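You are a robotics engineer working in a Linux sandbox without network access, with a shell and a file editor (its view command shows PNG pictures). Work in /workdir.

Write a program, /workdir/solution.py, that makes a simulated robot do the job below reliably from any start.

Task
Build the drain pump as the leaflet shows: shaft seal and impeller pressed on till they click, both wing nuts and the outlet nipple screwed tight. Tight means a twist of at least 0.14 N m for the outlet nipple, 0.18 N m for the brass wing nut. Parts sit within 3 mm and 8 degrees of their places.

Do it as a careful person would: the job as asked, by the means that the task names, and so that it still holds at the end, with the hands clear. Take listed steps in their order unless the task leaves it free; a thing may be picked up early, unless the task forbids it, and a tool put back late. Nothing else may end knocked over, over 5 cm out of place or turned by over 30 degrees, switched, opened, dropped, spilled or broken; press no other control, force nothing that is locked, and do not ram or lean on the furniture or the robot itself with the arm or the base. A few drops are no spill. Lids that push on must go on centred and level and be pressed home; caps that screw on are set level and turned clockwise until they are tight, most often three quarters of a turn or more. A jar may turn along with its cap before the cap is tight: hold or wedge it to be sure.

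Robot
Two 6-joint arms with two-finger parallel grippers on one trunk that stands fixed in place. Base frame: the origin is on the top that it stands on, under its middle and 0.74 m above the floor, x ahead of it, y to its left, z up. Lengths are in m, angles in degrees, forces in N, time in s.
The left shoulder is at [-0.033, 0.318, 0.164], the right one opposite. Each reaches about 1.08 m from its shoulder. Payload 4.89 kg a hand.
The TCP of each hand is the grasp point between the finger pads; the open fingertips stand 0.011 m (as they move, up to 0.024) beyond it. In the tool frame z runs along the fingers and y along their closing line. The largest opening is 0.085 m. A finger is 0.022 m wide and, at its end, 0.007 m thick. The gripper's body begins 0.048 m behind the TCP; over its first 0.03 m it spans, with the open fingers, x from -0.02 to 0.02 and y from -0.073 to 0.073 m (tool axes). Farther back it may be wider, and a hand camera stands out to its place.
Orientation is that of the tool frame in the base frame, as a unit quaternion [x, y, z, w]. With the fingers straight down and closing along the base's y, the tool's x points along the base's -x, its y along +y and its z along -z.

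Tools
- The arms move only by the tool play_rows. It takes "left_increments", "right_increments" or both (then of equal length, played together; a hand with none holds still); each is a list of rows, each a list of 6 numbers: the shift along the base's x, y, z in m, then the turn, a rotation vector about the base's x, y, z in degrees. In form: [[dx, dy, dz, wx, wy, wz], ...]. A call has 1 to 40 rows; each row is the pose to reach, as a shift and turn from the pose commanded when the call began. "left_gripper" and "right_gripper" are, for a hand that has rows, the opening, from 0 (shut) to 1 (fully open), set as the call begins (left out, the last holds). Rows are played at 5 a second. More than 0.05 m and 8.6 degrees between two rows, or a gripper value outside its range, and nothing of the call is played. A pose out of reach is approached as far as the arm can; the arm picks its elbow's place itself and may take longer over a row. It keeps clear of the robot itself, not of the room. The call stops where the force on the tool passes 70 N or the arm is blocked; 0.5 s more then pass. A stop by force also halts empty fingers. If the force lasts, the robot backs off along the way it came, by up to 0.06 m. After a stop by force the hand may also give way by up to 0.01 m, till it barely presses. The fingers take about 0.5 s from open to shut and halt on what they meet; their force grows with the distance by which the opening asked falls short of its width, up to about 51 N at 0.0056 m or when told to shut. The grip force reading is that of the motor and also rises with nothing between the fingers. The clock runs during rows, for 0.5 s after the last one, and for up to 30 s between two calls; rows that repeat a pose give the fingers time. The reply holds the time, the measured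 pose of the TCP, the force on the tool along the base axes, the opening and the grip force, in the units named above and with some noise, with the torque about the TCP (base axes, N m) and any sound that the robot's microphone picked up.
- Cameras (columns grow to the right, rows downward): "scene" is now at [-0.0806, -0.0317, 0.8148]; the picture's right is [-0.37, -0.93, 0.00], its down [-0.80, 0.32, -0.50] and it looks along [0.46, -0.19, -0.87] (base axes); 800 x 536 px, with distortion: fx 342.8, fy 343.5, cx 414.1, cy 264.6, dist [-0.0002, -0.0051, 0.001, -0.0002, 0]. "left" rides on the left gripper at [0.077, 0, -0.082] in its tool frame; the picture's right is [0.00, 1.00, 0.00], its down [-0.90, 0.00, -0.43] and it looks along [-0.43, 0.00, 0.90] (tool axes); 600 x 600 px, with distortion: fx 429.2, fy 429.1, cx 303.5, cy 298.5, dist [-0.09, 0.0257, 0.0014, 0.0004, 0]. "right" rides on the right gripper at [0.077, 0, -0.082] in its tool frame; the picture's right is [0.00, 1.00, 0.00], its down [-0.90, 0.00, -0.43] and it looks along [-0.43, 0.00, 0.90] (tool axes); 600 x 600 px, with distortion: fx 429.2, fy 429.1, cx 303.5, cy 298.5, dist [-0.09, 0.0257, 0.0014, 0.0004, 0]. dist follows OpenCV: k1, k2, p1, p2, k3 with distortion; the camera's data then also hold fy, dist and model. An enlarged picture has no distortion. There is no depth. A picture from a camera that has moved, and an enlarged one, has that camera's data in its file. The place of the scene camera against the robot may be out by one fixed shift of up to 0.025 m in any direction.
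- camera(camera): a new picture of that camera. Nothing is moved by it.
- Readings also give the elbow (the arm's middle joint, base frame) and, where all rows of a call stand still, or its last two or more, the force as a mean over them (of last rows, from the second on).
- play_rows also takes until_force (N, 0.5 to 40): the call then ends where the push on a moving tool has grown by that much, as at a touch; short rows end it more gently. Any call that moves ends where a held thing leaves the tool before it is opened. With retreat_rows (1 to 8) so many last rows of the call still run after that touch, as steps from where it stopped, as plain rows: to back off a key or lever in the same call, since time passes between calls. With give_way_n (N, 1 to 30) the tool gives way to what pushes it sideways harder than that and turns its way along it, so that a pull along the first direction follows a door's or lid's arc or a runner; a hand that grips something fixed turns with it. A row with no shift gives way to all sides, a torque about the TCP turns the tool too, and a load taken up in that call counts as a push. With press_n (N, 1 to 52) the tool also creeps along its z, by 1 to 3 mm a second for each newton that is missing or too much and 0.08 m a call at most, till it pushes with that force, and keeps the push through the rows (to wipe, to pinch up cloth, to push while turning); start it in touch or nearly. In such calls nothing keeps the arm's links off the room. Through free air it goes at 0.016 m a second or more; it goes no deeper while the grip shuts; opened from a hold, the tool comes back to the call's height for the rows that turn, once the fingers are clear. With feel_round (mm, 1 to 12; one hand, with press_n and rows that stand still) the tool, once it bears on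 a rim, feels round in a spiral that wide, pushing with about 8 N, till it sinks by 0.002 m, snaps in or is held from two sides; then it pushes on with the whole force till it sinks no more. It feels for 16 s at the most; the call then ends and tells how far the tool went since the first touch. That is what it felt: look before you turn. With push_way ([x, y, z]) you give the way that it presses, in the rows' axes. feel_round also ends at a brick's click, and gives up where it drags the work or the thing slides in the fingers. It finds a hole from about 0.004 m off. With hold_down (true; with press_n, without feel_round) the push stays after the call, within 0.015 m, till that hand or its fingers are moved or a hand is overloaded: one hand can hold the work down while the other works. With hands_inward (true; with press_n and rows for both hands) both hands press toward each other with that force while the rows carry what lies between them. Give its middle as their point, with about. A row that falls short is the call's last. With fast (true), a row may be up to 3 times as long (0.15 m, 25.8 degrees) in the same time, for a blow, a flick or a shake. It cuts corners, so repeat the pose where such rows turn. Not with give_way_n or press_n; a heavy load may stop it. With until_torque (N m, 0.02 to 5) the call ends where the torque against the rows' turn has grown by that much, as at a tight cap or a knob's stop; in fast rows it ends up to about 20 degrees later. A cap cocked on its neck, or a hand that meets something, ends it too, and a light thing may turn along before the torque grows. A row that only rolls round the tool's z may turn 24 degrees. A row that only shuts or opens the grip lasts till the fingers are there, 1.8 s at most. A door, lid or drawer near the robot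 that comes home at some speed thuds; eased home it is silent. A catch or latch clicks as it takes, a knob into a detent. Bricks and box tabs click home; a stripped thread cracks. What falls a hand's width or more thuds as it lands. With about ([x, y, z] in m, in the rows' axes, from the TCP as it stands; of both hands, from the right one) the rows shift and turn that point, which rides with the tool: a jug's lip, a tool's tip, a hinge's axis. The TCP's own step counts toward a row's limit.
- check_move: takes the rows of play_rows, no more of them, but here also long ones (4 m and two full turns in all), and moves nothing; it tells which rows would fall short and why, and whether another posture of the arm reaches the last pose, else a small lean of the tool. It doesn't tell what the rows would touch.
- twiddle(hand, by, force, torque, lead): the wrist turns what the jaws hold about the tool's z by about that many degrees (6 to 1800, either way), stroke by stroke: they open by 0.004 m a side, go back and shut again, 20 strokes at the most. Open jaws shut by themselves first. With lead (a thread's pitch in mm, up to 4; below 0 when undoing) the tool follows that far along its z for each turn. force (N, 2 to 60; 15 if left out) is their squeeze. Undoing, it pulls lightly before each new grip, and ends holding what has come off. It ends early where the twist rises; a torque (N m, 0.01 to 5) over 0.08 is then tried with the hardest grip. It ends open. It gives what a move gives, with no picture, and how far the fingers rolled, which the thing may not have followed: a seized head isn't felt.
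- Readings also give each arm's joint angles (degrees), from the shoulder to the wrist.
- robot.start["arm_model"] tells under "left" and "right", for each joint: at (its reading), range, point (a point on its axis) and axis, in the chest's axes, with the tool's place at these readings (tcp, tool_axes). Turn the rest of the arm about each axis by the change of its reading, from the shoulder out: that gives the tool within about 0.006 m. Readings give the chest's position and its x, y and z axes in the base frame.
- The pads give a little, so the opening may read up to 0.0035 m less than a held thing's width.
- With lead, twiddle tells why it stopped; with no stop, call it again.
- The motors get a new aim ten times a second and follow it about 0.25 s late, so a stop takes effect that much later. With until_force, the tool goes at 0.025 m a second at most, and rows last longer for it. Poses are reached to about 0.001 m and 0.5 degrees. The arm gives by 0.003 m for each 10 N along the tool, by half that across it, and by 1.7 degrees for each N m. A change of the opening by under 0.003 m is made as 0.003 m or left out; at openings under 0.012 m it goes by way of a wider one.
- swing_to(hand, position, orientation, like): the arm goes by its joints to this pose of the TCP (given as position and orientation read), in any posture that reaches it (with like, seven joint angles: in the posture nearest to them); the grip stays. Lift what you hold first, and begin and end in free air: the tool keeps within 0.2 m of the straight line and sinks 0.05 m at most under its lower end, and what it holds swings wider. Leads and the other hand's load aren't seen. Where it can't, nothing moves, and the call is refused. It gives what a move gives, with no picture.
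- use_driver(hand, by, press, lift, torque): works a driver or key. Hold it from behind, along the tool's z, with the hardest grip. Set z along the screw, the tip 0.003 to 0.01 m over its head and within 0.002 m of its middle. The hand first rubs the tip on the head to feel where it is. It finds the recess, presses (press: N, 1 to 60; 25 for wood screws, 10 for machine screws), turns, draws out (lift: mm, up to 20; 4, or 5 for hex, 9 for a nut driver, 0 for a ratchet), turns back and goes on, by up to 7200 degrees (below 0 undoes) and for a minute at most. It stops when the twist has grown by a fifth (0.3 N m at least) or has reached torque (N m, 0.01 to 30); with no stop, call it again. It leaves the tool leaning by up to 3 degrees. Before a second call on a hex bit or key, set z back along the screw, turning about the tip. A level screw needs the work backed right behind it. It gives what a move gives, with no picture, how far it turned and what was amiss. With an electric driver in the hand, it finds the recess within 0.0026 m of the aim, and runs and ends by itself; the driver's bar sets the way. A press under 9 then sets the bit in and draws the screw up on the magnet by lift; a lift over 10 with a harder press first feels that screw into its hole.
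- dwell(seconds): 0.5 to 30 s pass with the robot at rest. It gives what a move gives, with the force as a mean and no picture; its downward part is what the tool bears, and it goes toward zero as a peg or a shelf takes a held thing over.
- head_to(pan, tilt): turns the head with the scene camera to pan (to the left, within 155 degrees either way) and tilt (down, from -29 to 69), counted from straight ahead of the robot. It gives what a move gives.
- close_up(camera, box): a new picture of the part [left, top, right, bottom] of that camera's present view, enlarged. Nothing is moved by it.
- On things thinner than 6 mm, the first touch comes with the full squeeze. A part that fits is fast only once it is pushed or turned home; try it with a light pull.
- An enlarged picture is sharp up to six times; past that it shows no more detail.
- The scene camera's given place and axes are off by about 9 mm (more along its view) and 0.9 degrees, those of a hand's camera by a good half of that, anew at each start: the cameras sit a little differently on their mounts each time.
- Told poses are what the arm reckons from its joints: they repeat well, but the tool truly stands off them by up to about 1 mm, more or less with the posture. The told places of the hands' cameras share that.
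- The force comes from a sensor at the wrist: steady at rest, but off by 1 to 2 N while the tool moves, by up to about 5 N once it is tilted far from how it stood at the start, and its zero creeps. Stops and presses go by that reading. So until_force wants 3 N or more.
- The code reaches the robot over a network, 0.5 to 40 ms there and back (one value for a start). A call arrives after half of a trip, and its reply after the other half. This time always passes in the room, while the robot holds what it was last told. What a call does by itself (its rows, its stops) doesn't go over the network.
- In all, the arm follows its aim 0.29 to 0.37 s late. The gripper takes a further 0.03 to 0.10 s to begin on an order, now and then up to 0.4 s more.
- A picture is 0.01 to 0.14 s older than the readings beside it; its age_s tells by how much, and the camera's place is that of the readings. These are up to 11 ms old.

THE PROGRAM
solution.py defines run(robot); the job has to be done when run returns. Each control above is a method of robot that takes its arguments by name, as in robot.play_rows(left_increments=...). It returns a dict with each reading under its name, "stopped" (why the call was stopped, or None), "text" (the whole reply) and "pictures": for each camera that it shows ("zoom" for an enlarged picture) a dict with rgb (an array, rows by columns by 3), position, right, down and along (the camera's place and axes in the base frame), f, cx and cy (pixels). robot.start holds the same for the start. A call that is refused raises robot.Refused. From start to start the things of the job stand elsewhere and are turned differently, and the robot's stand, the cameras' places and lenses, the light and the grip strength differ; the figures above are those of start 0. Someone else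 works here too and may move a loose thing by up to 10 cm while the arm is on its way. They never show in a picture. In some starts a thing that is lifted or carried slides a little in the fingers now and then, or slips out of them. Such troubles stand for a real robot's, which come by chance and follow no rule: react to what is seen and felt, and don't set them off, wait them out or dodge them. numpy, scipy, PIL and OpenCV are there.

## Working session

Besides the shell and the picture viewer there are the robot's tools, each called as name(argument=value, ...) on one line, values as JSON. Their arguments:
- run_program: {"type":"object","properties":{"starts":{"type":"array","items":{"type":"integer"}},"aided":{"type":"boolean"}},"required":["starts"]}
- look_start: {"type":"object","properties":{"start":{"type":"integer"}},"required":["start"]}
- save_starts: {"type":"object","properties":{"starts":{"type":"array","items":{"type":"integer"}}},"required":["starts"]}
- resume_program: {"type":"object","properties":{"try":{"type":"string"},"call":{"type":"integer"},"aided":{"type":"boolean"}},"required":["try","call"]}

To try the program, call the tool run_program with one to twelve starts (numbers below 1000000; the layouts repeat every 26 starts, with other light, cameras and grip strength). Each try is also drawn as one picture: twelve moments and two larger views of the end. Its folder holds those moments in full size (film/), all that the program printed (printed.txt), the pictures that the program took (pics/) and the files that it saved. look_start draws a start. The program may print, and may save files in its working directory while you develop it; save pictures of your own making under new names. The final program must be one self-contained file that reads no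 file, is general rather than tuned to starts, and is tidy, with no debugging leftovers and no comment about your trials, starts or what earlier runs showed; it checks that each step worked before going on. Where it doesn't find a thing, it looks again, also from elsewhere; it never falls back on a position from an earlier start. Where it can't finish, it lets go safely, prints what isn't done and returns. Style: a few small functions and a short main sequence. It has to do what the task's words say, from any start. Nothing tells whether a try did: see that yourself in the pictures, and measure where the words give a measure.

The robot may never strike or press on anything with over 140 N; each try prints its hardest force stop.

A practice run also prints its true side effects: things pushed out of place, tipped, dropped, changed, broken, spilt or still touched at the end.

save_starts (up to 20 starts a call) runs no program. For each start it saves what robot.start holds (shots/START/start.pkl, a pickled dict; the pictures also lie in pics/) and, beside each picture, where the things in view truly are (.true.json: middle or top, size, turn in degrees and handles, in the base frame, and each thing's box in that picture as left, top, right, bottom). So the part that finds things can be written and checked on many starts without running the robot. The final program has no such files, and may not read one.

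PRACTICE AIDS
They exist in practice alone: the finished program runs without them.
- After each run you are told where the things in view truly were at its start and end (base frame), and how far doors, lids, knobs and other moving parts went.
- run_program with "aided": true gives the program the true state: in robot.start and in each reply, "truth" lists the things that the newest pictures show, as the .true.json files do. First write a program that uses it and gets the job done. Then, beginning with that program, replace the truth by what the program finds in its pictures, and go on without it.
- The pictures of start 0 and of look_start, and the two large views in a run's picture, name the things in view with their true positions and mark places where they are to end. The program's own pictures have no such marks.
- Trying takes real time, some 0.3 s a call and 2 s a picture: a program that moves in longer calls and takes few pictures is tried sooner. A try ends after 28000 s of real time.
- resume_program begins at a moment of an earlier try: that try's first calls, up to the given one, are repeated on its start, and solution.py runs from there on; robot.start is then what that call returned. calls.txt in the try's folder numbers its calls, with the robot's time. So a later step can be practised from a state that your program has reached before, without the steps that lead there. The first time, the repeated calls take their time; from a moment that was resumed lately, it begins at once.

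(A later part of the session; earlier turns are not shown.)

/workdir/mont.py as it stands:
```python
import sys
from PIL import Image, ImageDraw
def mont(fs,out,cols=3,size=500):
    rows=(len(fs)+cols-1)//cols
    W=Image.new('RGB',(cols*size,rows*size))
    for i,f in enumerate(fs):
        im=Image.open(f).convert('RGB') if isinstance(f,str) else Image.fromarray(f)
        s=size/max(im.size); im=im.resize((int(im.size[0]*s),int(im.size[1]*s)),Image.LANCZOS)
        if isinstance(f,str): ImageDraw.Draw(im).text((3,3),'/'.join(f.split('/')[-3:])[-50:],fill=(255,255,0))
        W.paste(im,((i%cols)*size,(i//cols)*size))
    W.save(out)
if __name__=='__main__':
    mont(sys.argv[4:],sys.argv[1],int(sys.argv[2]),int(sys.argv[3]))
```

```bash
cd /workdir && awk '/STEP 1 /,/STEP 6/' runs/040_start67/log.txt | cut -c1-230 | head -110
```

```text
STEP 1 find the parts call 3 t=4 cpu=0
   seen motor (297.1 -277.2 0.0 | -157.2 lean 0.0) doubt 0.050 score 0.66
   seen motor (297.2 -275.2 0.0 | -155.8 lean 0.0) doubt 0.012 score 0.66
   seen motor (296.5 -273.4 0.0 | -155.3 lean 0.0) doubt 0.012 score 0.59
   seen motor (294.9 -280.9 0.0 | -156.2 lean 0.0) doubt 0.012 score 0.68
   seen motor (293.8 -279.7 0.0 | -156.6 lean 0.0) doubt 0.012 score 0.74
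   inv leaflet (468.8 -142.2 0.0 | -42.3 lean 0.0) doubt 0.012 score 0.59
   inv board (172.5 -118.7 0.0 | -45.5 lean 0.0) doubt 0.012 score 0.78
   inv impeller (278.5 88.9 0.0 | 21.7 lean 0.0) doubt 0.012 score 0.64
   inv ring (124.7 -61.6 19.0 | 0.0 lean 0.0) doubt 0.012 score 0.91
   inv ball (82.6 -127.6 0.0 | -0.0 lean 0.0) doubt 0.012 score 0.87
   inv nut (514.1 -719.6 0.0 | 14.6 lean 0.0) doubt 0.012 score 0.59
   inv motor (293.8 -279.7 0.0 | -156.6 lean 0.0) doubt 0.012 score 0.74
   inv nut (439.3 -482.9 0.0 | 110.7 lean 0.0) doubt 0.012 score 0.75
   inv seal (134.7 -312.3 0.0 | 0.0 lean 0.0) doubt 0.012 score 0.65
   inv nipple (201.8 -403.8 0.0 | -0.0 lean 0.0) doubt 0.012 score 0.55
   inv housing (569.1 -527.9 0.0 | -20.5 lean 0.0) doubt 0.012 score 0.68
  r:attempt #28 t=60 (332.8 -593.5 235.0 | -164.9 lean 30.1) w=85.1 g=0 F=[-0.5 -0.7 -0.7] T=[ 0.05 -0.09  0.02]  
STEP 2 stand the motor ready call 28 t=60 cpu=25
TROUBLE the left arm was held up on its way ['stand_motor', 'make_handy', 'relocate', 'calibrate', 'go', 'travel', 'follow']
  r:free_hand #34 t=75 (270.7 -674.5 419.6 | 105.8 lean 0.1) w=85.1 g=0 F=[-0.1  0.  -0.5] T=[ 0.01 -0.01 -0.02]  
  l:free_hand #35 t=76 (235.0 -72.9 214.3 | 63.3 lean 0.2) w=85.1 g=0 F=[ 1.1 -0.8  0.1] T=[ 0.12  0.14 -0.01]  
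   align motor 4 views (295.5 -278.1 0.0 | -156.6 lean 0.0) share 0.90 o001_cal mount [-2.19  0.89 -2.93 -0.31  0.07  0.52]
   track motor True (295.6 -278.1 0.0 | -156.6 lean 0.0) share 0.93 o002_motor
   track motor True (295.6 -278.1 0.0 | -156.6 lean 0.0) share 0.93 o003_pump
  l:reach_rou #52 t=108 (295.5 -278.4 91.9 | -156.6 lean 0.5) w=68.3 g=0 F=[ 1.2 -0.4  0.4] T=[ 0.07  0.16 -0.01]  
  l:reach_rou #53 t=109 (295.6 -278.3 88.6 | -156.6 lean 0.5) w=68.3 g=0 F=[ 0.7 -0.1  0. ] T=[0.02 0.1  0.  ]  
  l:take    #55 t=112 (295.9 -277.6 114.1 | -156.6 lean 0.3) w=46.9 g=42 F=[  1.3  -0.5 -10.1] T=[ 0.07  0.18 -0.03]  
   holds motor True (295.9 -278.0 25.6 | -156.6 lean 0.0) share 0.82 o004_held hold (-0.2 -0.4 88.5 | 0.1 lean 0.3)
   holds motor True (349.2 -329.9 26.7 | 158.6 lean 0.0) share 0.86 o005_held hold (-0.1 -0.4 88.6 | -0.0 lean 0.1)
  l:set_down #67 t=171 (350.7 -329.8 101.1 | 158.1 lean 0.4) w=46.9 g=42 F=[ 0.9 -0.2 -9. ] T=[ 0.02  0.14 -0.01]  
  l:lower   #68 t=173 (350.3 -330.1 88.9 | 158.1 lean 0.3) w=46.9 g=42 F=[ 0.5 -0.4 -7.6] T=[ 0.07  0.04 -0.01] stopped in row 7 (left hand): the force on the tool changed by as much as was asked; the commanded p 
  l:release #70 t=177 (349.9 -329.5 138.8 | 158.1 lean 0.3) w=68.3 g=0 F=[ 0.1 -0.8 -0.2] T=[ 0.11  0.02 -0.02]  
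   align motor 4 views (350.5 -330.5 0.0 | 157.8 lean 0.0) share 0.94 o006_cal mount [ 0.69  3.99 -5.95 -0.08 -0.    0.23]
  r:attempt #83 t=205 (345.4 -338.7 159.5 | -120.0 lean 0.2) w=85.1 g=0 F=[ 0.  -0.2 -0.2] T=[0.03 0.   0.  ]  
STEP 3 put the seal on call 83 t=205 cpu=59
   track nipple True (201.6 -400.0 0.0 | -0.0 lean 0.0) share 0.88 o007_nipple
   track seal True (133.3 -312.8 0.0 | -0.0 lean 0.0) share 0.93 o008_seal
   track seal True (133.3 -312.8 0.0 | -0.0 lean 0.0) share 1.00 o009_seal
  r:reach_rou #92 t=220 (140.9 -304.5 32.0 | 45.0 lean 34.8) w=34.3 g=0 F=[-0.1 -0.2 -1.6] T=[-0.03  0.05  0.04]  
  r:reach_rou #93 t=221 (140.2 -305.9 28.8 | 45.1 lean 34.7) w=34.3 g=0 F=[ 0.1  0.5 -1.2] T=[-0.07  0.05  0.06]  
  r:take    #95 t=224 (149.5 -295.3 49.7 | 45.0 lean 34.8) w=18.5 g=8 F=[ 0.1 -0.3 -1.4] T=[-0.01  0.05  0.01]  
   holds seal True (142.9 -302.2 21.2 | 0.4 lean 0.0) share 0.85 o010_held hold (6.6 6.9 28.5 | 44.6 lean 34.8)
   holds seal True (349.2 -510.6 26.9 | 0.2 lean 0.0) share 0.88 o011_held hold (6.8 7.1 28.5 | 44.7 lean 35.0)
  r:set_down #100 t=232 (356.5 -502.4 40.6 | 44.9 lean 35.0) w=18.5 g=7 F=[-0.3 -0.2 -1.7] T=[-0.04  0.03  0.05]  
  r:lower   #101 t=234 (357.3 -503.2 28.7 | 44.9 lean 35.0) w=18.2 g=6 F=[ 0.1 -0.3 -1.4] T=[-0.01  0.07  0.  ] stopped in row 7 (right hand): the force on the tool changed by as much as was asked; the commanded  
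  r:release #103 t=237 (376.7 -481.7 70.0 | 44.9 lean 35.0) w=33.7 g=0 F=[-0.2 -0.7 -1.8] T=[0.   0.04 0.01]  
   track nut True (440.7 -482.9 0.0 | 110.5 lean 0.0) share 0.92 o012_nut
   track seal True (350.5 -510.1 0.0 | 0.2 lean 0.0) share 0.95 o013_seal
   track seal True (350.5 -510.1 0.0 | 0.2 lean 0.0) share 0.86 o014_seal
  r:reach_rou #110 t=246 (350.8 -511.0 30.1 | 60.0 lean 0.1) w=33.7 g=0 F=[ 0.  -0.4 -0.5] T=[ 0.05 -0.01  0.01]  
  r:reach_rou #111 t=247 (350.6 -510.6 26.8 | 60.0 lean 0.1) w=33.7 g=0 F=[ 0.  -0.5 -0.1] T=[0.08 0.01 0.01]  
  r:take    #113 t=250 (350.7 -510.0 52.3 | 60.0 lean 0.3) w=18.8 g=8 F=[ 0.  -0.6 -0.7] T=[0.08 0.   0.  ]  
   holds seal True (351.2 -510.2 25.3 | -0.0 lean 0.0) share 0.98 o015_held hold (-0.5 0.2 27.0 | 60.0 lean 0.3)
   holds seal True (350.8 -329.9 125.6 | -32.1 lean 0.0) share 0.96 o016_held hold (-0.4 -0.2 27.4 | 60.0 lean 0.1)
   track motor True (350.7 -330.5 0.0 | 157.7 lean 0.0) share 0.89 o017_pump
  r:line_up #119 t=254 (349.4 -330.8 129.0 | 27.9 lean 0.1) w=18.5 g=6 F=[ 0.1 -0.4 -0.1] T=[0.07 0.   0.02]  
   holds seal True (350.4 -330.7 101.6 | -32.1 lean 0.0) share 0.96 o018_held hold (-0.8 -0.6 27.4 | 60.0 lean 0.1)
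   track motor True (350.7 -330.4 0.0 | 157.7 lean 0.0) share 0.92 o019_pump
  r:line_up #123 t=256 (350.9 -330.4 124.1 | 27.4 lean 0.1) w=18.5 g=6 F=[ 0.1 -0.3 -0.4] T=[0.05 0.   0.01]  
  r:lower   #124 t=257 (351.0 -330.2 117.5 | 27.4 lean 0.1) w=18.5 g=6 F=[-0.1 -0.3 -0.3] T=[ 0.02 -0.02  0.  ] stopped in row 5 (right hand): the force on the tool changed by as much as was asked; the commanded  
  r:sink    #125 t=262 (349.7 -330.3 99.3 | 27.4 lean 0.1) w=18.5 g=6 F=[ 1.2 -0.5  0.4] T=[ 0.03 -0.03  0.02] stopped in row 4 (right hand): it sank and bears again, or is held from two sides; the commanded pos 
  r:sink    #126 t=264 (349.7 -330.4 102.0 | 27.4 lean 0.1) w=18.5 g=6 F=[-0.3 -0.5 -0.6] T=[ 0.06 -0.02 -0.01]  
  r:lower   #127 t=265 (349.7 -330.3 99.2 | 27.4 lean 0.1) w=18.5 g=6 F=[ 0.3 -0.4  0.4] T=[ 0.02 -0.04  0.01] stopped in row 4 (right hand): the force on the tool changed by as much as was asked; the commanded  
  r:release #129 t=268 (349.5 -330.2 149.2 | 27.4 lean 0.1) w=34.0 g=0 F=[ 0.4 -0.8 -0.5] T=[ 0.11  0.04 -0.01]  
  r:attempt #130 t=269 (349.5 -330.2 149.1 | 27.4 lean 0.1) w=34.0 g=0 F=[ 0.1 -0.6 -0.5] T=[ 0.09  0.01 -0.02]  
STEP 4 press the seal home call 130 t=269 cpu=61
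   track motor True (350.6 -330.3 0.0 | 157.7 lean 0.0) share 0.90 o020_pump
  r:press_hom #134 t=272 (350.7 -330.6 124.2 | 17.8 lean 0.1) w=8.3 g=0 F=[-0.4 -0.7 -0.5] T=[ 0.09 -0.06  0.  ]  
  r:press_hom #135 t=274 (351.1 -330.6 108.7 | 17.8 lean 0.1) w=8.3 g=0 F=[ 0.5 -0.7  0.3] T=[0.09 0.06 0.01] stopped in row 9 (right hand): the force on the tool changed by as much as was asked; the commanded  
  r:press_hom #136 t=276 (350.9 -330.6 107.5 | 17.8 lean 0.2) w=8.3 g=1 F=[-6.   0.2 23.5] T=[0.04 0.29 0.01]  heard: snap
  r:press_hom #137 t=278 (350.8 -330.5 139.1 | 17.8 lean 0.1) w=8.3 g=0 F=[ 0.2 -0.3 -0.8] T=[ 0.04  0.02 -0.02]  
  r:attempt #138 t=279 (350.9 -330.5 139.1 | 17.8 lean 0.1) w=8.3 g=0 F=[ 0.1 -0.5 -1. ] T=[ 0.07  0.01 -0.02]  
STEP 5 put the impeller on call 138 t=279 cpu=61
   track impeller True (275.8 86.0 0.0 | 21.3 lean 0.0) share 0.89 o021_impeller
   track impeller True (275.8 86.0 0.0 | 21.3 lean 0.0) share 0.81 o022_impeller
  l:reach_rou #144 t=285 (275.9 85.8 26.7 | 111.0 lean 0.4) w=56.4 g=0 F=[ 0.3 -1.1  0.6] T=[0.17 0.05 0.  ]  
  l:reach_rou #145 t=286 (275.8 86.0 23.7 | 111.0 lean 0.4) w=56.4 g=0 F=[ 1.  -0.6  0.5] T=[ 0.1   0.16 -0.01]  
  l:take    #147 t=289 (275.8 85.8 48.8 | 111.0 lean 0.5) w=41.6 g=43 F=[ 0.4 -0.1 -0.4] T=[ 0.03  0.07 -0.04]  
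   holds impeller True (276.0 85.7 24.1 | 21.3 lean 0.0) share 0.76 o023_held hold (-0.1 0.2 24.7 | 89.8 lean 0.5)
  l:go_straig #149 t=291 (260.0 90.1 51.4 | 111.1 lean 0.5) w=0.0 g=10 F=[ 1.3 -0.8  0.4] T=[ 0.13  0.19 -0.02] stopped in row 2 (left hand): the held thing left the tool; the commanded pose is now the measured o 
TROUBLE the left hand met something ['lay_on_shaft', 'fetch', 'make_handy', 'relocate', 'set_down', 'go', 'travel', 'go_straight']
  r:free_hand #150 t=293 (350.5 -330.5 200.4 | 17.8 lean 0.1) w=8.3 g=0 F=[ 0.1 -0.7 -0.4] T=[ 0.09  0.   -0.01]  
  l:free_hand #151 t=296 (259.3 89.3 199.9 | 111.0 lean 0.5) w=0.0 g=34 F=[ 0.7 -0.5 -0.8] T=[ 0.08  0.11 -0.02]  
  l:release #153 t=300 (258.8 89.4 250.3 | 111.1 lean 0.5) w=56.4 g=0 F=[ 0.4 -0.5  0.2] T=[ 0.08  0.08 -0.02]  
   seen board (173.8 -114.3 0.0 | -46.5 lean 0.0) doubt 0.012 score 0.73
   seen impeller (268.4 85.5 0.0 | 8.1 lean 0.0) doubt 0.012 score 0.70
   seen ring (123.7 -61.7 19.0 | -0.0 lean 0.0) doubt 0.012 score 0.89
   track impeller True (268.2 86.5 0.0 | 7.9 lean 0.0) share 0.83 o024_impeller
   track impeller True (268.2 86.6 0.0 | 7.9 lean 0.0) share 0.82 o025_impeller
  r:reach_rou #165 t=323 (267.6 87.0 27.0 | 98.1 lean 0.5) w=56.1 g=0 F=[ 0.2 -0.6  0. ] T=[0.07 0.02 0.01]  
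  r:reach_rou #166 t=324 (267.9 86.8 23.8 | 98.0 lean 0.5) w=56.1 g=0 F=[ 0.4 -0.8 -0.3] T=[0.1  0.06 0.01]  
  r:take    #168 t=327 (268.1 86.7 49.3 | 98.0 lean 0.5) w=41.6 g=43 F=[ 0.1 -0.8 -0.6] T=[ 0.11  0.02 -0.01]  
   holds impeller True (268.2 86.4 24.9 | 7.8 lean 0.0) share 0.84 o026_held hold (-0.1 0.3 24.4 | 90.2 lean 0.5)
   holds impeller True (349.5 -330.5 126.6 | -72.2 lean 0.0) share 0.92 o027_held hold (-0.5 0.6 24.4 | 90.3 lean 0.5)
   track motor True (350.6 -330.6 0.0 | 157.7 lean 0.0) share 0.91 o028_pump
  r:line_up #175 t=339 (351.5 -330.2 125.7 | 18.1 lean 0.5) w=41.6 g=42 F=[ 0.7 -0.5 -0.4] T=[0.06 0.09 0.01]  
   holds impeller True (351.1 -330.6 101.3 | -72.2 lean 0.0) share 0.93 o029_held hold (-0.2 0.5 24.4 | 90.2 lean 0.5)
   track motor True (350.7 -330.3 0.0 | 157.7 lean 0.0) share 0.92 o030_pump
  r:line_up #179 t=341 (351.9 -329.2 120.9 | 17.6 lean 0.5) w=41.6 g=43 F=[ 0.2 -0.8 -0.4] T=[0.11 0.02 0.02]  
  r:lower   #180 t=342 (351.0 -329.7 116.0 | 17.6 lean 0.5) w=41.6 g=42 F=[-0.8 -1.8 -0.8] T=[ 0.07 -0.01  0.01] stopped in row 5 (right hand): the force on the tool changed by as much as was asked; the commanded  
  r:sink    #181 t=349 (350.5 -330.9 109.1 | 17.6 lean 0.3) w=41.6 g=42 F=[0.4 0.4 0. ] T=[0.05 0.01 0.01] stopped in row 4 (right hand): it sank and bears again, or is held from two sides; the commanded pos 
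  r:sink    #182 t=350 (350.5 -330.9 112.0 | 17.6 lean 0.3) w=41.6 g=43 F=[ 0.  -0.9 -0.7] T=[ 0.12 -0.01  0.  ]  
  r:lower   #183 t=351 (350.9 -330.8 108.8 | 17.6 lean 0.3) w=41.6 g=42 F=[ 0.2 -0.3  0.9] T=[0.09 0.05 0.  ] stopped in row 4 (right hand): the force on the tool changed by as much as was asked; the commanded  
  r:release #185 t=354 (351.2 -330.9 158.7 | 17.6 lean 0.3) w=56.4 g=0 F=[ 0.4 -0.6 -0.7] T=[ 0.07  0.05 -0.01]  
  r:attempt #186 t=355 (351.2 -330.9 158.7 | 17.6 lean 0.3) w=56.4 g=0 F=[ 0.3 -0.6 -0.6] T=[0.08 0.04 0.  ]  
STEP 6 press the impeller home call 186 t=355 cpu=66
```

```bash
cd /workdir && grep -n 'stopped' runs/040_start67/log.txt | grep -v 'changed by as much\|it sank\|torque' | cut -c1-260; awk '/STEP 14/,/STEP 15/' runs/040_start67/log.txt | cut -c1-230; for s in 68 69 71 72; do grep -B6 'TROUBLE.*\(held up\|slipped\)' runs/040_start$s/log.txt | grep -v seen | cut -c1-220; echo; done
```

```text
85:  l:go_straig #149 t=291 (260.0 90.1 51.4 | 111.1 lean 0.5) w=0.0 g=10 F=[ 1.3 -0.8  0.4] T=[ 0.13  0.19 -0.02] stopped in row 2 (left hand): the held thing left the tool; the commanded pose is now the measured o 
116:  r:press_hom #193 t=363 (351.4 -330.5 121.6 | 27.8 lean 0.3) w=9.9 g=0 F=[ 1.  -1.8  2. ] T=[0.11 0.   0.  ] stopped in row 4 (right hand): the force on the tool passed its limit at 70 N (the readings are from heard: snap
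STEP 14 put the ball in call 536 t=900 cpu=82
   track ball True (82.5 -127.2 0.0 | -5.0 lean 0.0) share 1.00 o078_ball
   track ball True (82.5 -127.3 0.0 | -4.4 lean 0.0) share 0.79 o079_ball
  r:reach_rou #543 t=909 (82.9 -127.0 28.4 | 40.4 lean 0.2) w=30.0 g=0 F=[ 0.2 -0.3  0.1] T=[0.04 0.03 0.02]  
  r:reach_rou #544 t=910 (82.7 -127.1 25.4 | 40.4 lean 0.2) w=30.0 g=0 F=[ 0.3 -0.3  0.1] T=[0.04 0.04 0.02]  
  r:take    #546 t=913 (82.9 -127.1 50.8 | 40.4 lean 0.2) w=15.5 g=42 F=[ 0.6 -0.5  0.1] T=[ 0.05  0.08 -0.01]  
   holds ball True (83.0 -127.4 26.5 | -4.6 lean 0.0) share 0.83 o080_held hold (-0.2 0.3 24.3 | 44.9 lean 0.2)
   holds ball False (374.5 -276.8 133.6 | -174.5 lean 21.0) share 0.45 o081_held hold (-0.2 0.3 24.3 | 44.9 lean 0.2)
   track motor True (350.5 -331.2 0.0 | 157.3 lean 0.0) share 0.91 o082_pump
  r:line_up #554 t=923 (372.4 -279.5 145.9 | -127.7 lean 0.3) w=15.5 g=43 F=[ 0.3 -0.3  0.3] T=[0.03 0.04 0.03]  
   holds ball False (373.5 -277.6 111.1 | -174.5 lean 21.1) share 0.41 o083_held hold (-0.2 0.3 24.3 | 44.9 lean 0.2)
TROUBLE the ball sits askew in the fingers ['lay_ball', 'line_up', 'check_hold']
   holds ball False (502.7 -419.1 16.5 | 155.3 lean 21.3) share 0.00 o084_held hold (-0.2 0.3 24.3 | 44.9 lean 0.2)
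  r:set_down #559 t=929 (499.6 -420.2 37.0 | -157.9 lean 0.3) w=15.5 g=43 F=[ 0.4 -0.3 -0.4] T=[0.04 0.04 0.04]  
  r:lower   #560 t=931 (500.1 -419.9 24.3 | -157.9 lean 0.3) w=15.5 g=44 F=[ 0.5 -0.6  0.6] T=[0.06 0.04 0.03] stopped in row 8 (right hand): the force on the tool changed by as much as was asked; the commanded  
  r:release #562 t=934 (499.7 -420.0 74.1 | -157.9 lean 0.3) w=30.0 g=0 F=[ 0.5 -0.4 -0.4] T=[0.05 0.06 0.  ]  
  r:free_hand #563 t=938 (500.1 -419.9 200.3 | -157.9 lean 0.3) w=30.0 g=0 F=[-0.2 -0.6 -0.4] T=[ 0.09 -0.03  0.01]  
  l:free_hand #564 t=938 (386.0 367.9 419.9 | -164.8 lean 0.3) w=56.4 g=0 F=[ 0.2 -0.5 -0.2] T=[ 0.1   0.02 -0.02]  
   track ball True (500.7 -419.8 0.0 | 157.2 lean 0.0) share 1.00 o085_ball
   track ball True (500.7 -419.8 0.0 | 156.9 lean 0.0) share 1.00 o086_ball
  r:reach_rou #570 t=944 (501.0 -419.9 28.6 | -142.9 lean 0.2) w=30.0 g=0 F=[ 0.8 -0.3 -0.1] T=[0.04 0.11 0.02]  
  r:reach_rou #571 t=945 (501.1 -419.8 25.7 | -142.9 lean 0.2) w=30.0 g=0 F=[ 0.1 -0.6 -0.2] T=[0.08 0.02 0.02]  
  r:take    #573 t=948 (500.5 -419.5 50.4 | -142.9 lean 0.2) w=15.8 g=42 F=[ 0.  -0.4 -0.4] T=[0.05 0.   0.  ]  
   holds ball True (500.1 -420.0 25.7 | 157.1 lean 0.0) share 1.00 o087_held hold (-0.2 -0.6 24.7 | 60.0 lean 0.2)
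   holds ball True (371.9 -279.7 143.9 | 157.1 lean 0.0) share 1.00 o088_held hold (-0.2 -0.9 24.2 | 60.0 lean 0.2)
   track motor True (350.5 -331.3 0.0 | 157.3 lean 0.0) share 0.91 o089_pump
  r:line_up #580 t=954 (373.3 -278.2 145.3 | -142.4 lean 0.3) w=15.8 g=43 F=[ 0.4 -0.4 -0.2] T=[0.04 0.05 0.03]  
   holds ball True (372.3 -278.9 120.9 | 157.6 lean 0.0) share 1.00 o090_held hold (-0.7 -1.0 24.4 | 60.0 lean 0.3)
   track motor True (350.3 -331.1 0.0 | 157.4 lean 0.0) share 0.85 o091_pump
  r:line_up #584 t=956 (372.9 -278.1 140.2 | -142.4 lean 0.3) w=15.8 g=43 F=[ 0.2 -0.6 -0.4] T=[0.09 0.02 0.02]  
  r:lower   #585 t=957 (373.1 -278.3 138.2 | -142.4 lean 0.3) w=15.8 g=43 F=[ 0.4 -0.2  0.3] T=[0.01 0.02 0.03] stopped in row 3 (right hand): the force on the tool changed by as much as was asked; the commanded  
  r:release #587 t=960 (372.3 -278.1 188.3 | -142.4 lean 0.3) w=30.4 g=0 F=[ 0.2 -0.5 -0.7] T=[0.06 0.02 0.  ]  
  r:attempt #589 t=961 (372.4 -278.1 188.2 | -142.4 lean 0.3) w=30.4 g=0 F=[ 0.6 -0.6 -0.6] T=[0.07 0.08 0.  ]  
STEP 15 start the nipple call 589 t=961 cpu=86
  r:reach_rou #240 t=346 (416.9 -238.8 25.9 | 167.9 lean 0.2) w=28.0 g=0 F=[ 0.4 -0.9  0.4] T=[0.14 0.07 0.  ]  
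  r:take    #242 t=349 (416.6 -238.7 50.6 | 167.9 lean 0.2) w=14.4 g=44 F=[ 0.1 -0.9 -0.5] T=[ 0.09  0.01 -0.02]  
   holds nut True (416.9 -238.4 24.7 | 153.0 lean 0.0) share 0.81 o053_held hold (0.2 0.4 25.9 | 14.9 lean 0.2)
  r:follow  #244 t=352 (417.0 -446.2 116.2 | -128.5 lean 0.5) w=0.0 g=33 F=[-0.2 -0.7  0.3] T=[ 0.07 -0.03 -0.02] stopped in row 12 (right hand): the held thing left the tool; the commanded pose is now the measured 
  r:follow  #245 t=354 (417.6 -441.7 108.5 | -129.9 lean 0.3) w=0.0 g=34 F=[ 0.2 -0.6 -0.1] T=[0.06 0.02 0.  ]  
  r:follow  #246 t=355 (425.7 -407.1 53.4 | -141.0 lean 0.1) w=0.0 g=34 F=[-0.2 -0.6  0.3] T=[ 0.06 -0.04  0.01]  
TROUBLE the right arm was held up on its way ['start_thread', 'line_up', 'hover', 'go', 'travel', 'follow']

  r:reach_rou #225 t=340 (441.8 -340.7 25.5 | 119.3 lean 0.4) w=28.4 g=0 F=[-0.3  0.2  0.4] T=[-0.02 -0.05  0.01]  
  r:take    #227 t=344 (442.0 -341.3 50.7 | 118.9 lean 0.4) w=14.9 g=43 F=[-0.1  0.  -0.9] T=[-0.02 -0.02 -0.01]  
   holds nut True (442.1 -341.3 24.9 | 118.8 lean 0.0) share 0.78 o051_held hold (0.1 0.1 25.8 | 0.1 lean 0.4)
  r:follow  #230 t=352 (200.5 -64.1 51.7 | -11.6 lean 0.1) w=0.0 g=31 F=[ 0.1 -0.1 -0.1] T=[ 0.    0.03 -0.02] stopped in row 15 (right hand): the held thing left the tool; the commanded pose is now the measured 
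  r:follow  #231 t=353 (199.7 -63.6 51.8 | -11.1 lean 0.2) w=0.0 g=32 F=[-0.2 -0.2  0.3] T=[ 0.   -0.03 -0.01]  
  r:follow  #232 t=354 (231.4 -77.5 64.2 | -31.7 lean 0.4) w=0.0 g=31 F=[-0.2  0.5  0.1] T=[-0.11 -0.03 -0.02]  
TROUBLE the right arm was held up on its way ['start_thread', 'line_up', 'hover', 'go', 'travel', 'follow']
--
  r:reach_rou #305 t=496 (377.0 -616.6 25.9 | 125.6 lean 0.2) w=28.1 g=0 F=[-0.3  0.   0. ] T=[-0.03 -0.05  0.  ]  
  r:take    #307 t=498 (376.8 -616.4 50.8 | 125.6 lean 0.2) w=14.9 g=43 F=[-0.3 -0.4 -0.1] T=[ 0.04 -0.04 -0.01]  
   holds nut True (376.9 -616.1 24.8 | 125.4 lean 0.0) share 0.84 o063_held hold (-0.2 0.3 26.0 | 0.2 lean 0.2)
  r:follow  #311 t=507 (395.9 -245.6 51.4 | -95.8 lean 0.2) w=0.0 g=35 F=[-0.8 -0.9 -0.4] T=[ 0.1  -0.13  0.  ] stopped in row 4 (right hand): the held thing left the tool; the commanded pose is now the measured  
  r:follow  #312 t=508 (395.5 -239.0 51.5 | -93.6 lean 0.1) w=0.0 g=34 F=[-0.3 -0.7 -0.4] T=[ 0.07 -0.05  0.01]  
  r:follow  #313 t=510 (401.7 -293.3 50.5 | -114.3 lean 0.3) w=0.0 g=35 F=[-0.6 -0.3  0. ] T=[ 0.   -0.1  -0.01]  
TROUBLE the right arm was held up on its way ['start_thread', 'line_up', 'hover', 'go', 'travel', 'follow']

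  r:reach_rou #229 t=349 (482.2 -410.4 25.7 | 57.0 lean 0.5) w=28.3 g=0 F=[-0.1  0.3  0.7] T=[-0.05 -0.01  0.01]  
  r:take    #231 t=352 (481.4 -411.1 50.5 | 57.0 lean 0.5) w=14.8 g=38 F=[ 0.2 -0.1  0. ] T=[ 0.02  0.01 -0.01]  
   holds nut True (481.1 -411.2 25.3 | 57.4 lean 0.0) share 0.83 o049_held hold (0.3 -0.1 25.2 | -0.5 lean 0.5)
  r:follow  #235 t=365 (129.8 -29.2 89.4 | 43.9 lean 0.5) w=0.0 g=28 F=[-0.1 -0.2  0.9] T=[ 0.03 -0.02  0.01] stopped in row 8 (right hand): the held thing left the tool; the commanded pose is now the measured  
  r:follow  #236 t=366 (130.4 -27.8 88.2 | 44.3 lean 0.1) w=0.0 g=29 F=[-0.6 -0.2  0.9] T=[ 0.04 -0.08  0.  ]  
  r:follow  #237 t=368 (139.6 -46.5 82.3 | 31.3 lean 0.2) w=0.0 g=27 F=[-0.5  0.2  1.2] T=[-0.04 -0.07  0.01]  
TROUBLE the right arm was held up on its way ['start_thread', 'line_up', 'hover', 'go', 'travel', 'follow']
--
  r:reach_rou #404 t=799 (350.1 -389.6 25.9 | 56.8 lean 0.1) w=27.6 g=0 F=[-0.5  0.2  1.1] T=[-0.02 -0.07  0.  ]  
  r:take    #406 t=802 (350.5 -389.8 51.4 | 56.8 lean 0.1) w=14.8 g=39 F=[-0.2  0.4 -0.8] T=[-0.05 -0.02 -0.02]  
   holds nut True (349.9 -389.9 25.5 | 57.1 lean 0.0) share 0.89 o056_held hold (0.4 -0.5 25.9 | -0.3 lean 0.1)
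  r:follow  #409 t=806 (369.7 -325.2 62.0 | 111.5 lean 0.2) w=0.0 g=32 F=[-0.2 -0.2  0.4] T=[ 0.04 -0.04 -0.01] stopped in row 9 (right hand): the held thing left the tool; the commanded pose is now the measured  
  r:follow  #410 t=807 (370.3 -324.1 61.8 | 112.0 lean 0.1) w=0.0 g=32 F=[-0.4 -0.4  0.5] T=[ 0.07 -0.05  0.  ]  
  r:follow  #411 t=808 (364.2 -350.5 61.5 | 91.3 lean 0.2) w=0.0 g=31 F=[-0.3  1.   0.4] T=[-0.14 -0.03 -0.03]  
TROUBLE the right arm was held up on its way ['start_thread', 'line_up', 'hover', 'go', 'travel', 'follow']

   track nipple True (357.4 -642.0 0.0 | 0.0 lean 0.0) share 0.88 o050_nipple
   track nut True (288.3 -517.7 0.0 | -127.0 lean 0.0) share 0.78 o051_nut
   track nut True (288.0 -517.6 0.0 | -125.6 lean 0.0) share 0.76 o052_nut
  r:reach_rou #247 t=375 (291.7 -512.6 31.0 | 54.4 lean 23.9) w=28.1 g=0 F=[-0.4 -1.  -0.3] T=[ 0.11 -0.06 -0.06]  
  r:reach_rou #248 t=376 (291.1 -513.8 27.9 | 54.4 lean 23.9) w=28.1 g=0 F=[-0.4 -0.9  0.2] T=[ 0.12 -0.08 -0.06]  
  r:take    #250 t=379 (296.5 -505.3 50.9 | 54.4 lean 23.9) w=0.0 g=32 F=[-0.9 -1.4 -0.8] T=[ 0.13 -0.13 -0.06] stopped in row 4 (right hand): the held thing left the tool; the commanded pose is now the measured  
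TROUBLE the nut slipped from the fingers ['start_thread', 'fetch', 'make_handy', 'relocate', 'take', 'check_hold']
```

```bash
cd /workdir && sed -n 110,120p runs/040_start67/log.txt | cut -c1-260; awk '/STEP 1 /,/STEP 4/' runs/040_start74/log.txt | grep -v 'seen \(board\|motor\|ring\|hous\|nipp\|ball\|imp\)' | cut -c1-200 | head -60; awk '/STEP 9 /,/STEP 10/' runs/040_start74/log.txt | grep -v 'seen \(board\|motor\|ring\|hous\|nipp\|ball\|imp\)'| cut -c1-200 | head -20;  python3 mont.py v/m.png 4 400 runs/040_start67/o080* runs/040_start67/o081*jpg runs/040_start67/o083*jpg runs/040_start67/o084*jpg runs/040_start71/o067*jpg runs/040_start71/o066*jpg 2>&1 | tail -1
```

```text
  r:attempt #186 t=355 (351.2 -330.9 158.7 | 17.6 lean 0.3) w=56.4 g=0 F=[ 0.3 -0.6 -0.6] T=[0.08 0.04 0.  ]  
STEP 6 press the impeller home call 186 t=355 cpu=66
   track motor True (350.5 -330.6 0.0 | 157.7 lean 0.0) share 0.90 o031_pump
  r:press_hom #190 t=358 (350.6 -330.6 126.9 | 27.8 lean 0.1) w=9.6 g=0 F=[ 0.2 -0.6  0. ] T=[0.08 0.02 0.01]  
  r:press_hom #191 t=359 (350.8 -330.5 122.0 | 27.8 lean 0.2) w=9.6 g=0 F=[ 0.5 -0.5  0.3] T=[0.06 0.05 0.02] stopped in row 4 (right hand): the force on the tool changed by as much as was asked; the commanded  
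  r:press_hom #192 t=362 (351.0 -330.6 121.5 | 27.8 lean 0.1) w=10.6 g=1 F=[-6.9  0.1 25.5] T=[0.07 0.25 0.02]  
  r:press_hom #193 t=363 (351.4 -330.5 121.6 | 27.8 lean 0.3) w=9.9 g=0 F=[ 1.  -1.8  2. ] T=[0.11 0.   0.  ] stopped in row 4 (right hand): the force on the tool passed its limit at 70 N (the readings are from heard: snap
  r:press_hom #194 t=364 (350.9 -330.4 160.7 | 27.8 lean 0.2) w=9.9 g=0 F=[ 0.4 -1.  -0.6] T=[ 0.14  0.05 -0.01]  
  r:attempt #195 t=365 (350.9 -330.4 160.6 | 27.8 lean 0.2) w=9.9 g=0 F=[ 0.4 -1.1 -0.5] T=[ 0.16  0.05 -0.01]  
STEP 7 lay the ring round the boss call 195 t=365 cpu=67
   track board True (172.3 -112.2 0.0 | -46.4 lean 0.0) share 0.74 o032_board
STEP 1 find the parts call 3 t=4 cpu=0
   inv leaflet (532.7 -168.5 0.0 | -42.4 lean 0.0) doubt 0.012 score 0.62
   inv board (196.9 -150.2 0.0 | -59.5 lean 0.0) doubt 0.012 score 0.70
   inv ring (158.5 -93.9 19.0 | -0.0 lean 0.0) doubt 0.012 score 0.85
   inv ball (287.8 -208.5 0.0 | 0.0 lean 0.0) doubt 0.012 score 0.98
   inv nipple (466.7 -490.1 0.0 | -0.0 lean 0.0) doubt 0.012 score 0.78
   inv motor (317.5 -356.3 0.0 | -163.0 lean 0.0) doubt 0.012 score 0.76
   inv impeller (125.5 -230.7 0.0 | 40.1 lean 0.0) doubt 0.012 score 0.73
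   inv seal (373.3 -144.7 0.0 | -0.0 lean 0.0) doubt 0.012 score 0.60
   inv nut (287.0 -207.9 0.0 | 81.3 lean 0.0) doubt 0.012 score 0.50
   inv nut (204.8 -144.9 0.0 | 88.2 lean 0.0) doubt 0.012 score 0.60
   inv housing (613.8 -523.9 0.0 | -0.1 lean 0.0) doubt 0.012 score 0.51
  r:attempt #28 t=64 (440.6 -322.1 305.3 | -150.1 lean 0.3) w=85.2 g=0 F=[-0.4 -0.1  0.3] T=[ 0.03 -0.06  0.02]  
STEP 2 stand the motor ready call 28 t=64 cpu=23
   align motor 4 views (319.0 -352.8 0.0 | -163.3 lean 0.0) share 0.92 o001_cal mount [ 4.94  1.98 -2.66 -0.47 -0.54  0.02]
  r:attempt #38 t=82 (317.4 -347.0 159.5 | 90.2 lean 0.2) w=85.2 g=0 F=[0.1 0.3 0.7] T=[-0.03 -0.01  0.  ]  
STEP 3 put the seal on call 38 t=82 cpu=25
   track seal True (379.4 -140.3 0.0 | -0.0 lean 0.0) share 0.47 o002_seal
TROUBLE neither hand can move the seal ['lay_on_shaft', 'fetch', 'make_handy', 'relocate']
  r:free_hand #42 t=92 (360.7 -157.7 199.8 | -135.3 lean 0.3) w=85.2 g=0 F=[-0.3  0.2  0.1] T=[-0.02 -0.05 -0.01]  
  l:free_hand #43 t=94 (179.2 112.5 420.1 | 134.9 lean 0.4) w=85.2 g=0 F=[0. 0. 0.] T=[ 0.01  0.   -0.02]  
   seen seal (375.9 -138.3 0.0 | 0.0 lean 0.0) doubt 0.012 score 0.57
   track seal True (378.8 -141.8 0.0 | 0.0 lean 0.0) share 0.42 o003_seal
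TROUBLE neither hand can move the seal ['lay_on_shaft', 'fetch', 'make_handy', 'relocate']
  r:free_hand #48 t=104 (363.0 -150.8 200.0 | -134.8 lean 0.0) w=85.2 g=0 F=[0.2 0.4 0.1] T=[-0.03  0.02  0.  ]  
  l:free_hand #49 t=104 (179.2 112.5 420.1 | 134.9 lean 0.4) w=85.2 g=0 F=[-0.1  0.  -0.1] T=[ 0.   -0.02 -0.01]  
   seen seal (375.7 -138.1 0.0 | 0.0 lean 0.0) doubt 0.012 score 0.54
   track seal False (378.4 -141.8 0.0 | 0.0 lean 0.0) share 0.36 o004_seal
TROUBLE the seal was not where it had been seen ['lay_on_shaft', 'fetch', 'make_handy', 'relocate', 'inspect']
  r:free_hand #54 t=114 (363.8 -150.6 199.8 | -134.8 lean 0.2) w=85.2 g=0 F=[ 0.2  0.  -0.1] T=[ 0.01  0.04 -0.01]  
  l:free_hand #55 t=115 (179.2 112.5 420.1 | 134.9 lean 0.4) w=85.2 g=0 F=[-0.2  0.1  0.2] T=[ 0.   -0.03 -0.01]  
   seen nut (289.5 -205.3 0.0 | 156.3 lean 0.0) doubt 0.012 score 0.45
   seen seal (198.0 -144.9 0.0 | -0.0 lean 0.0) doubt 0.012 score 0.53
   track board True (198.8 -146.6 0.0 | -60.3 lean 0.0) share 0.68 o005_board
   track ring True (163.8 -85.3 19.0 | 5.0 lean 0.0) share 0.92 o006_ring
   track ball True (289.4 -205.5 0.0 | 0.0 lean 0.0) share 1.00 o007_ball
   track impeller True (126.4 -225.9 0.0 | 39.1 lean 0.0) share 0.96 o008_impeller
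   track nut True (288.1 -205.7 0.0 | 84.1 lean 0.0) share 0.60 o009_nut
   track nut True (196.8 -142.4 0.0 | 81.4 lean 0.0) share 0.52 o010_nut
   track seal False (200.0 -149.0 0.0 | -0.0 lean 0.0) share 0.30 o011_seal
TROUBLE the seal was not where it had been seen ['lay_on_shaft', 'fetch', 'take', 'look_over', 'inspect']
  r:free_hand #61 t=125 (197.9 -145.3 198.9 | -60.0 lean 0.4) w=34.0 g=0 F=[ 0.3  0.4 -0.2] T=[-0.05  0.05 -0.01]  
  l:free_hand #62 t=126 (179.2 112.5 420.1 | 134.9 lean 0.4) w=85.2 g=0 F=[-0.1  0.  -0.1] T=[ 0.01 -0.01 -0.01]  
   seen nut (198.2 -144.5 0.0 | 161.4 lean 0.0) doubt 0.012 score 0.51
   seen nut (290.7 -205.1 0.0 | 106.1 lean 0.0) doubt 0.012 score 0.49
   seen seal (50.7 -161.3 0.0 | -0.0 lean 0.0) doubt 0.012 score 0.74
   track seal True (49.7 -162.8 0.0 | 0.0 lean 0.0) share 0.96 o012_seal
   track seal True (49.6 -162.6 0.0 | 0.0 lean 0.0) share 0.77 o013_seal
  r:reach_rou #70 t=138 (49.0 -162.3 32.3 | -29.8 lean 12.2) w=34.0 g=0 F=[-0.2  0.   0.5] T=[ 0.02 -0.01  0.04]  
  r:reach_rou #71 t=139 (48.9 -162.3 29.3 | -29.8 lean 12.2) w=34.0 g=0 F=[-0.2 -0.1  0.1] T=[ 0.04 -0.01  0.01]  
  r:take    #73 t=142 (45.1 -160.5 53.8 | -29.8 lean 12.2) w=18.8 g=9 F=[-0.3 -0.2 -0.3] T=[ 0.02 -0.05  0.  ]  
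   holds seal True (44.6 -160.5 24.8 | 0.1 lean 0.0) share 0.81 o014_held hold (0.5 0.0 29.0 | -29.9 lean 12.2)
   holds seal True (230.0 29.7 25.8 | 30.1 lean 0.0) share 0.90 o015_held hold (0.3 -0.0 29.6 | -30.0 lean 12.1)
  r:set_down #78 t=149 (229.9 30.7 41.7 | -0.0 lean 12.2) w=18.8 g=10 F=[-0.3 -0.2  0.3] T=[ 0.03 -0.03  0.03]  
  r:lower   #79 t=151 (229.8 30.9 29.3 | 0.1 lean 12.2) w=18.8 g=10 F=[-0.2  0.1  0.6] T=[-0.01 -0.01  0.03] stopped in row 7 (right hand): the force on the tool changed by as much as was asked; the c
  r:release #81 t=155 (218.9 30.8 78.0 | 0.1 lean 12.2) w=34.4 g=0 F=[ 0.1  0.1 -0.2] T=[-0.02 -0.02  0.  ]  
   track seal True (230.0 30.6 0.0 | 30.1 lean 0.0) share 0.98 o016_seal
   track seal True (229.8 30.7 0.0 | 30.1 lean 0.0) share 0.76 o017_seal
  r:reach_rou #87 t=159 (229.9 31.0 30.6 | 14.8 lean 0.2) w=34.4 g=0 F=[0.1 0.1 0.5] T=[-0.01  0.02  0.02]  
  r:reach_rou #88 t=160 (229.8 30.8 27.5 | 14.8 lean 0.3) w=34.4 g=0 F=[-0.2  0.2  0.2] T=[-0.01 -0.04 -0.01]  
STEP 9 start the first wing nut call 245 t=371 cpu=51
   track nut False (198.9 -148.6 10.2 | 176.4 lean 0.0) share 0.36 o050_nut
TROUBLE the nut was not where it had been seen ['start_thread', 'fetch', 'take', 'look_over', 'inspect']
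  r:free_hand #250 t=380 (197.6 -143.5 199.8 | -98.6 lean 0.0) w=28.4 g=0 F=[0.1 0.3 0.2] T=[-0.04  0.02  0.02]  
  l:free_hand #251 t=381 (361.7 285.9 420.6 | 180.0 lean 0.5) w=85.2 g=0 F=[-0.4 -0.3 -0.5] T=[ 0.04 -0.05  0.  ]  
   seen nut (293.5 -204.9 0.0 | 49.1 lean 0.0) doubt 0.012 score 0.50
   seen nut (292.4 -204.8 0.0 | 36.4 lean 0.0) doubt 0.012 score 0.50
   seen nut (289.1 -204.3 0.0 | 155.2 lean 0.0) doubt 0.012 score 0.50
   seen nut (288.7 -208.3 0.0 | 84.6 lean 0.0) doubt 0.012 score 0.53
   seen nut (289.2 -202.4 0.0 | 90.1 lean 0.0) doubt 0.012 score 0.51
   seen nut (141.3 -110.9 0.0 | 161.2 lean 0.0) doubt 0.012 score 0.49
   seen nut (129.4 -90.1 0.0 | 159.5 lean 0.0) doubt 0.012 score 0.46
   track nut False (138.9 -109.4 0.0 | 157.7 lean 0.0) share 0.27 o051_nut
TROUBLE the nut was not where it had been seen ['start_thread', 'fetch', 'take', 'look_over', 'inspect']
  r:free_hand #287 t=481 (140.8 -110.7 200.5 | -18.8 lean 0.1) w=27.6 g=0 F=[0.2 0.3 0.3] T=[-0.06  0.03 -0.01]  
  l:free_hand #288 t=482 (361.7 285.9 420.6 | 180.0 lean 0.5) w=85.2 g=0 F=[-0.5  0.1 -0.6] T=[-0.01 -0.07  0.  ]  
   seen nut (290.2 -205.1 0.0 | 110.2 lean 0.0) doubt 0.012 score 0.52
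   seen nut (288.8 -205.1 0.0 | 39.3 lean 0.0) doubt 0.012 score 0.49
   seen nut (289.6 -203.2 0.0 | 151.0 lean 0.0) doubt 0.012 score 0.55
   seen nut (471.7 -733.4 0.0 | 32.6 lean 0.0) doubt 0.012 score 0.69
PIL.UnidentifiedImageError: cannot identify image file 'runs/040_start67/o080_held.pkl'
```

```bash
cd /workdir && python3 mont.py v/m.png 4 400 runs/040_start67/o080*jpg runs/040_start67/o081*jpg runs/040_start67/o083*jpg runs/040_start67/o084*jpg runs/040_start71/o067*jpg runs/040_start74/o002*jpg runs/040_start74/o009*jpg runs/040_start74/o010*jpg 2>&1 | tail -1
```

```text
(no output)
```

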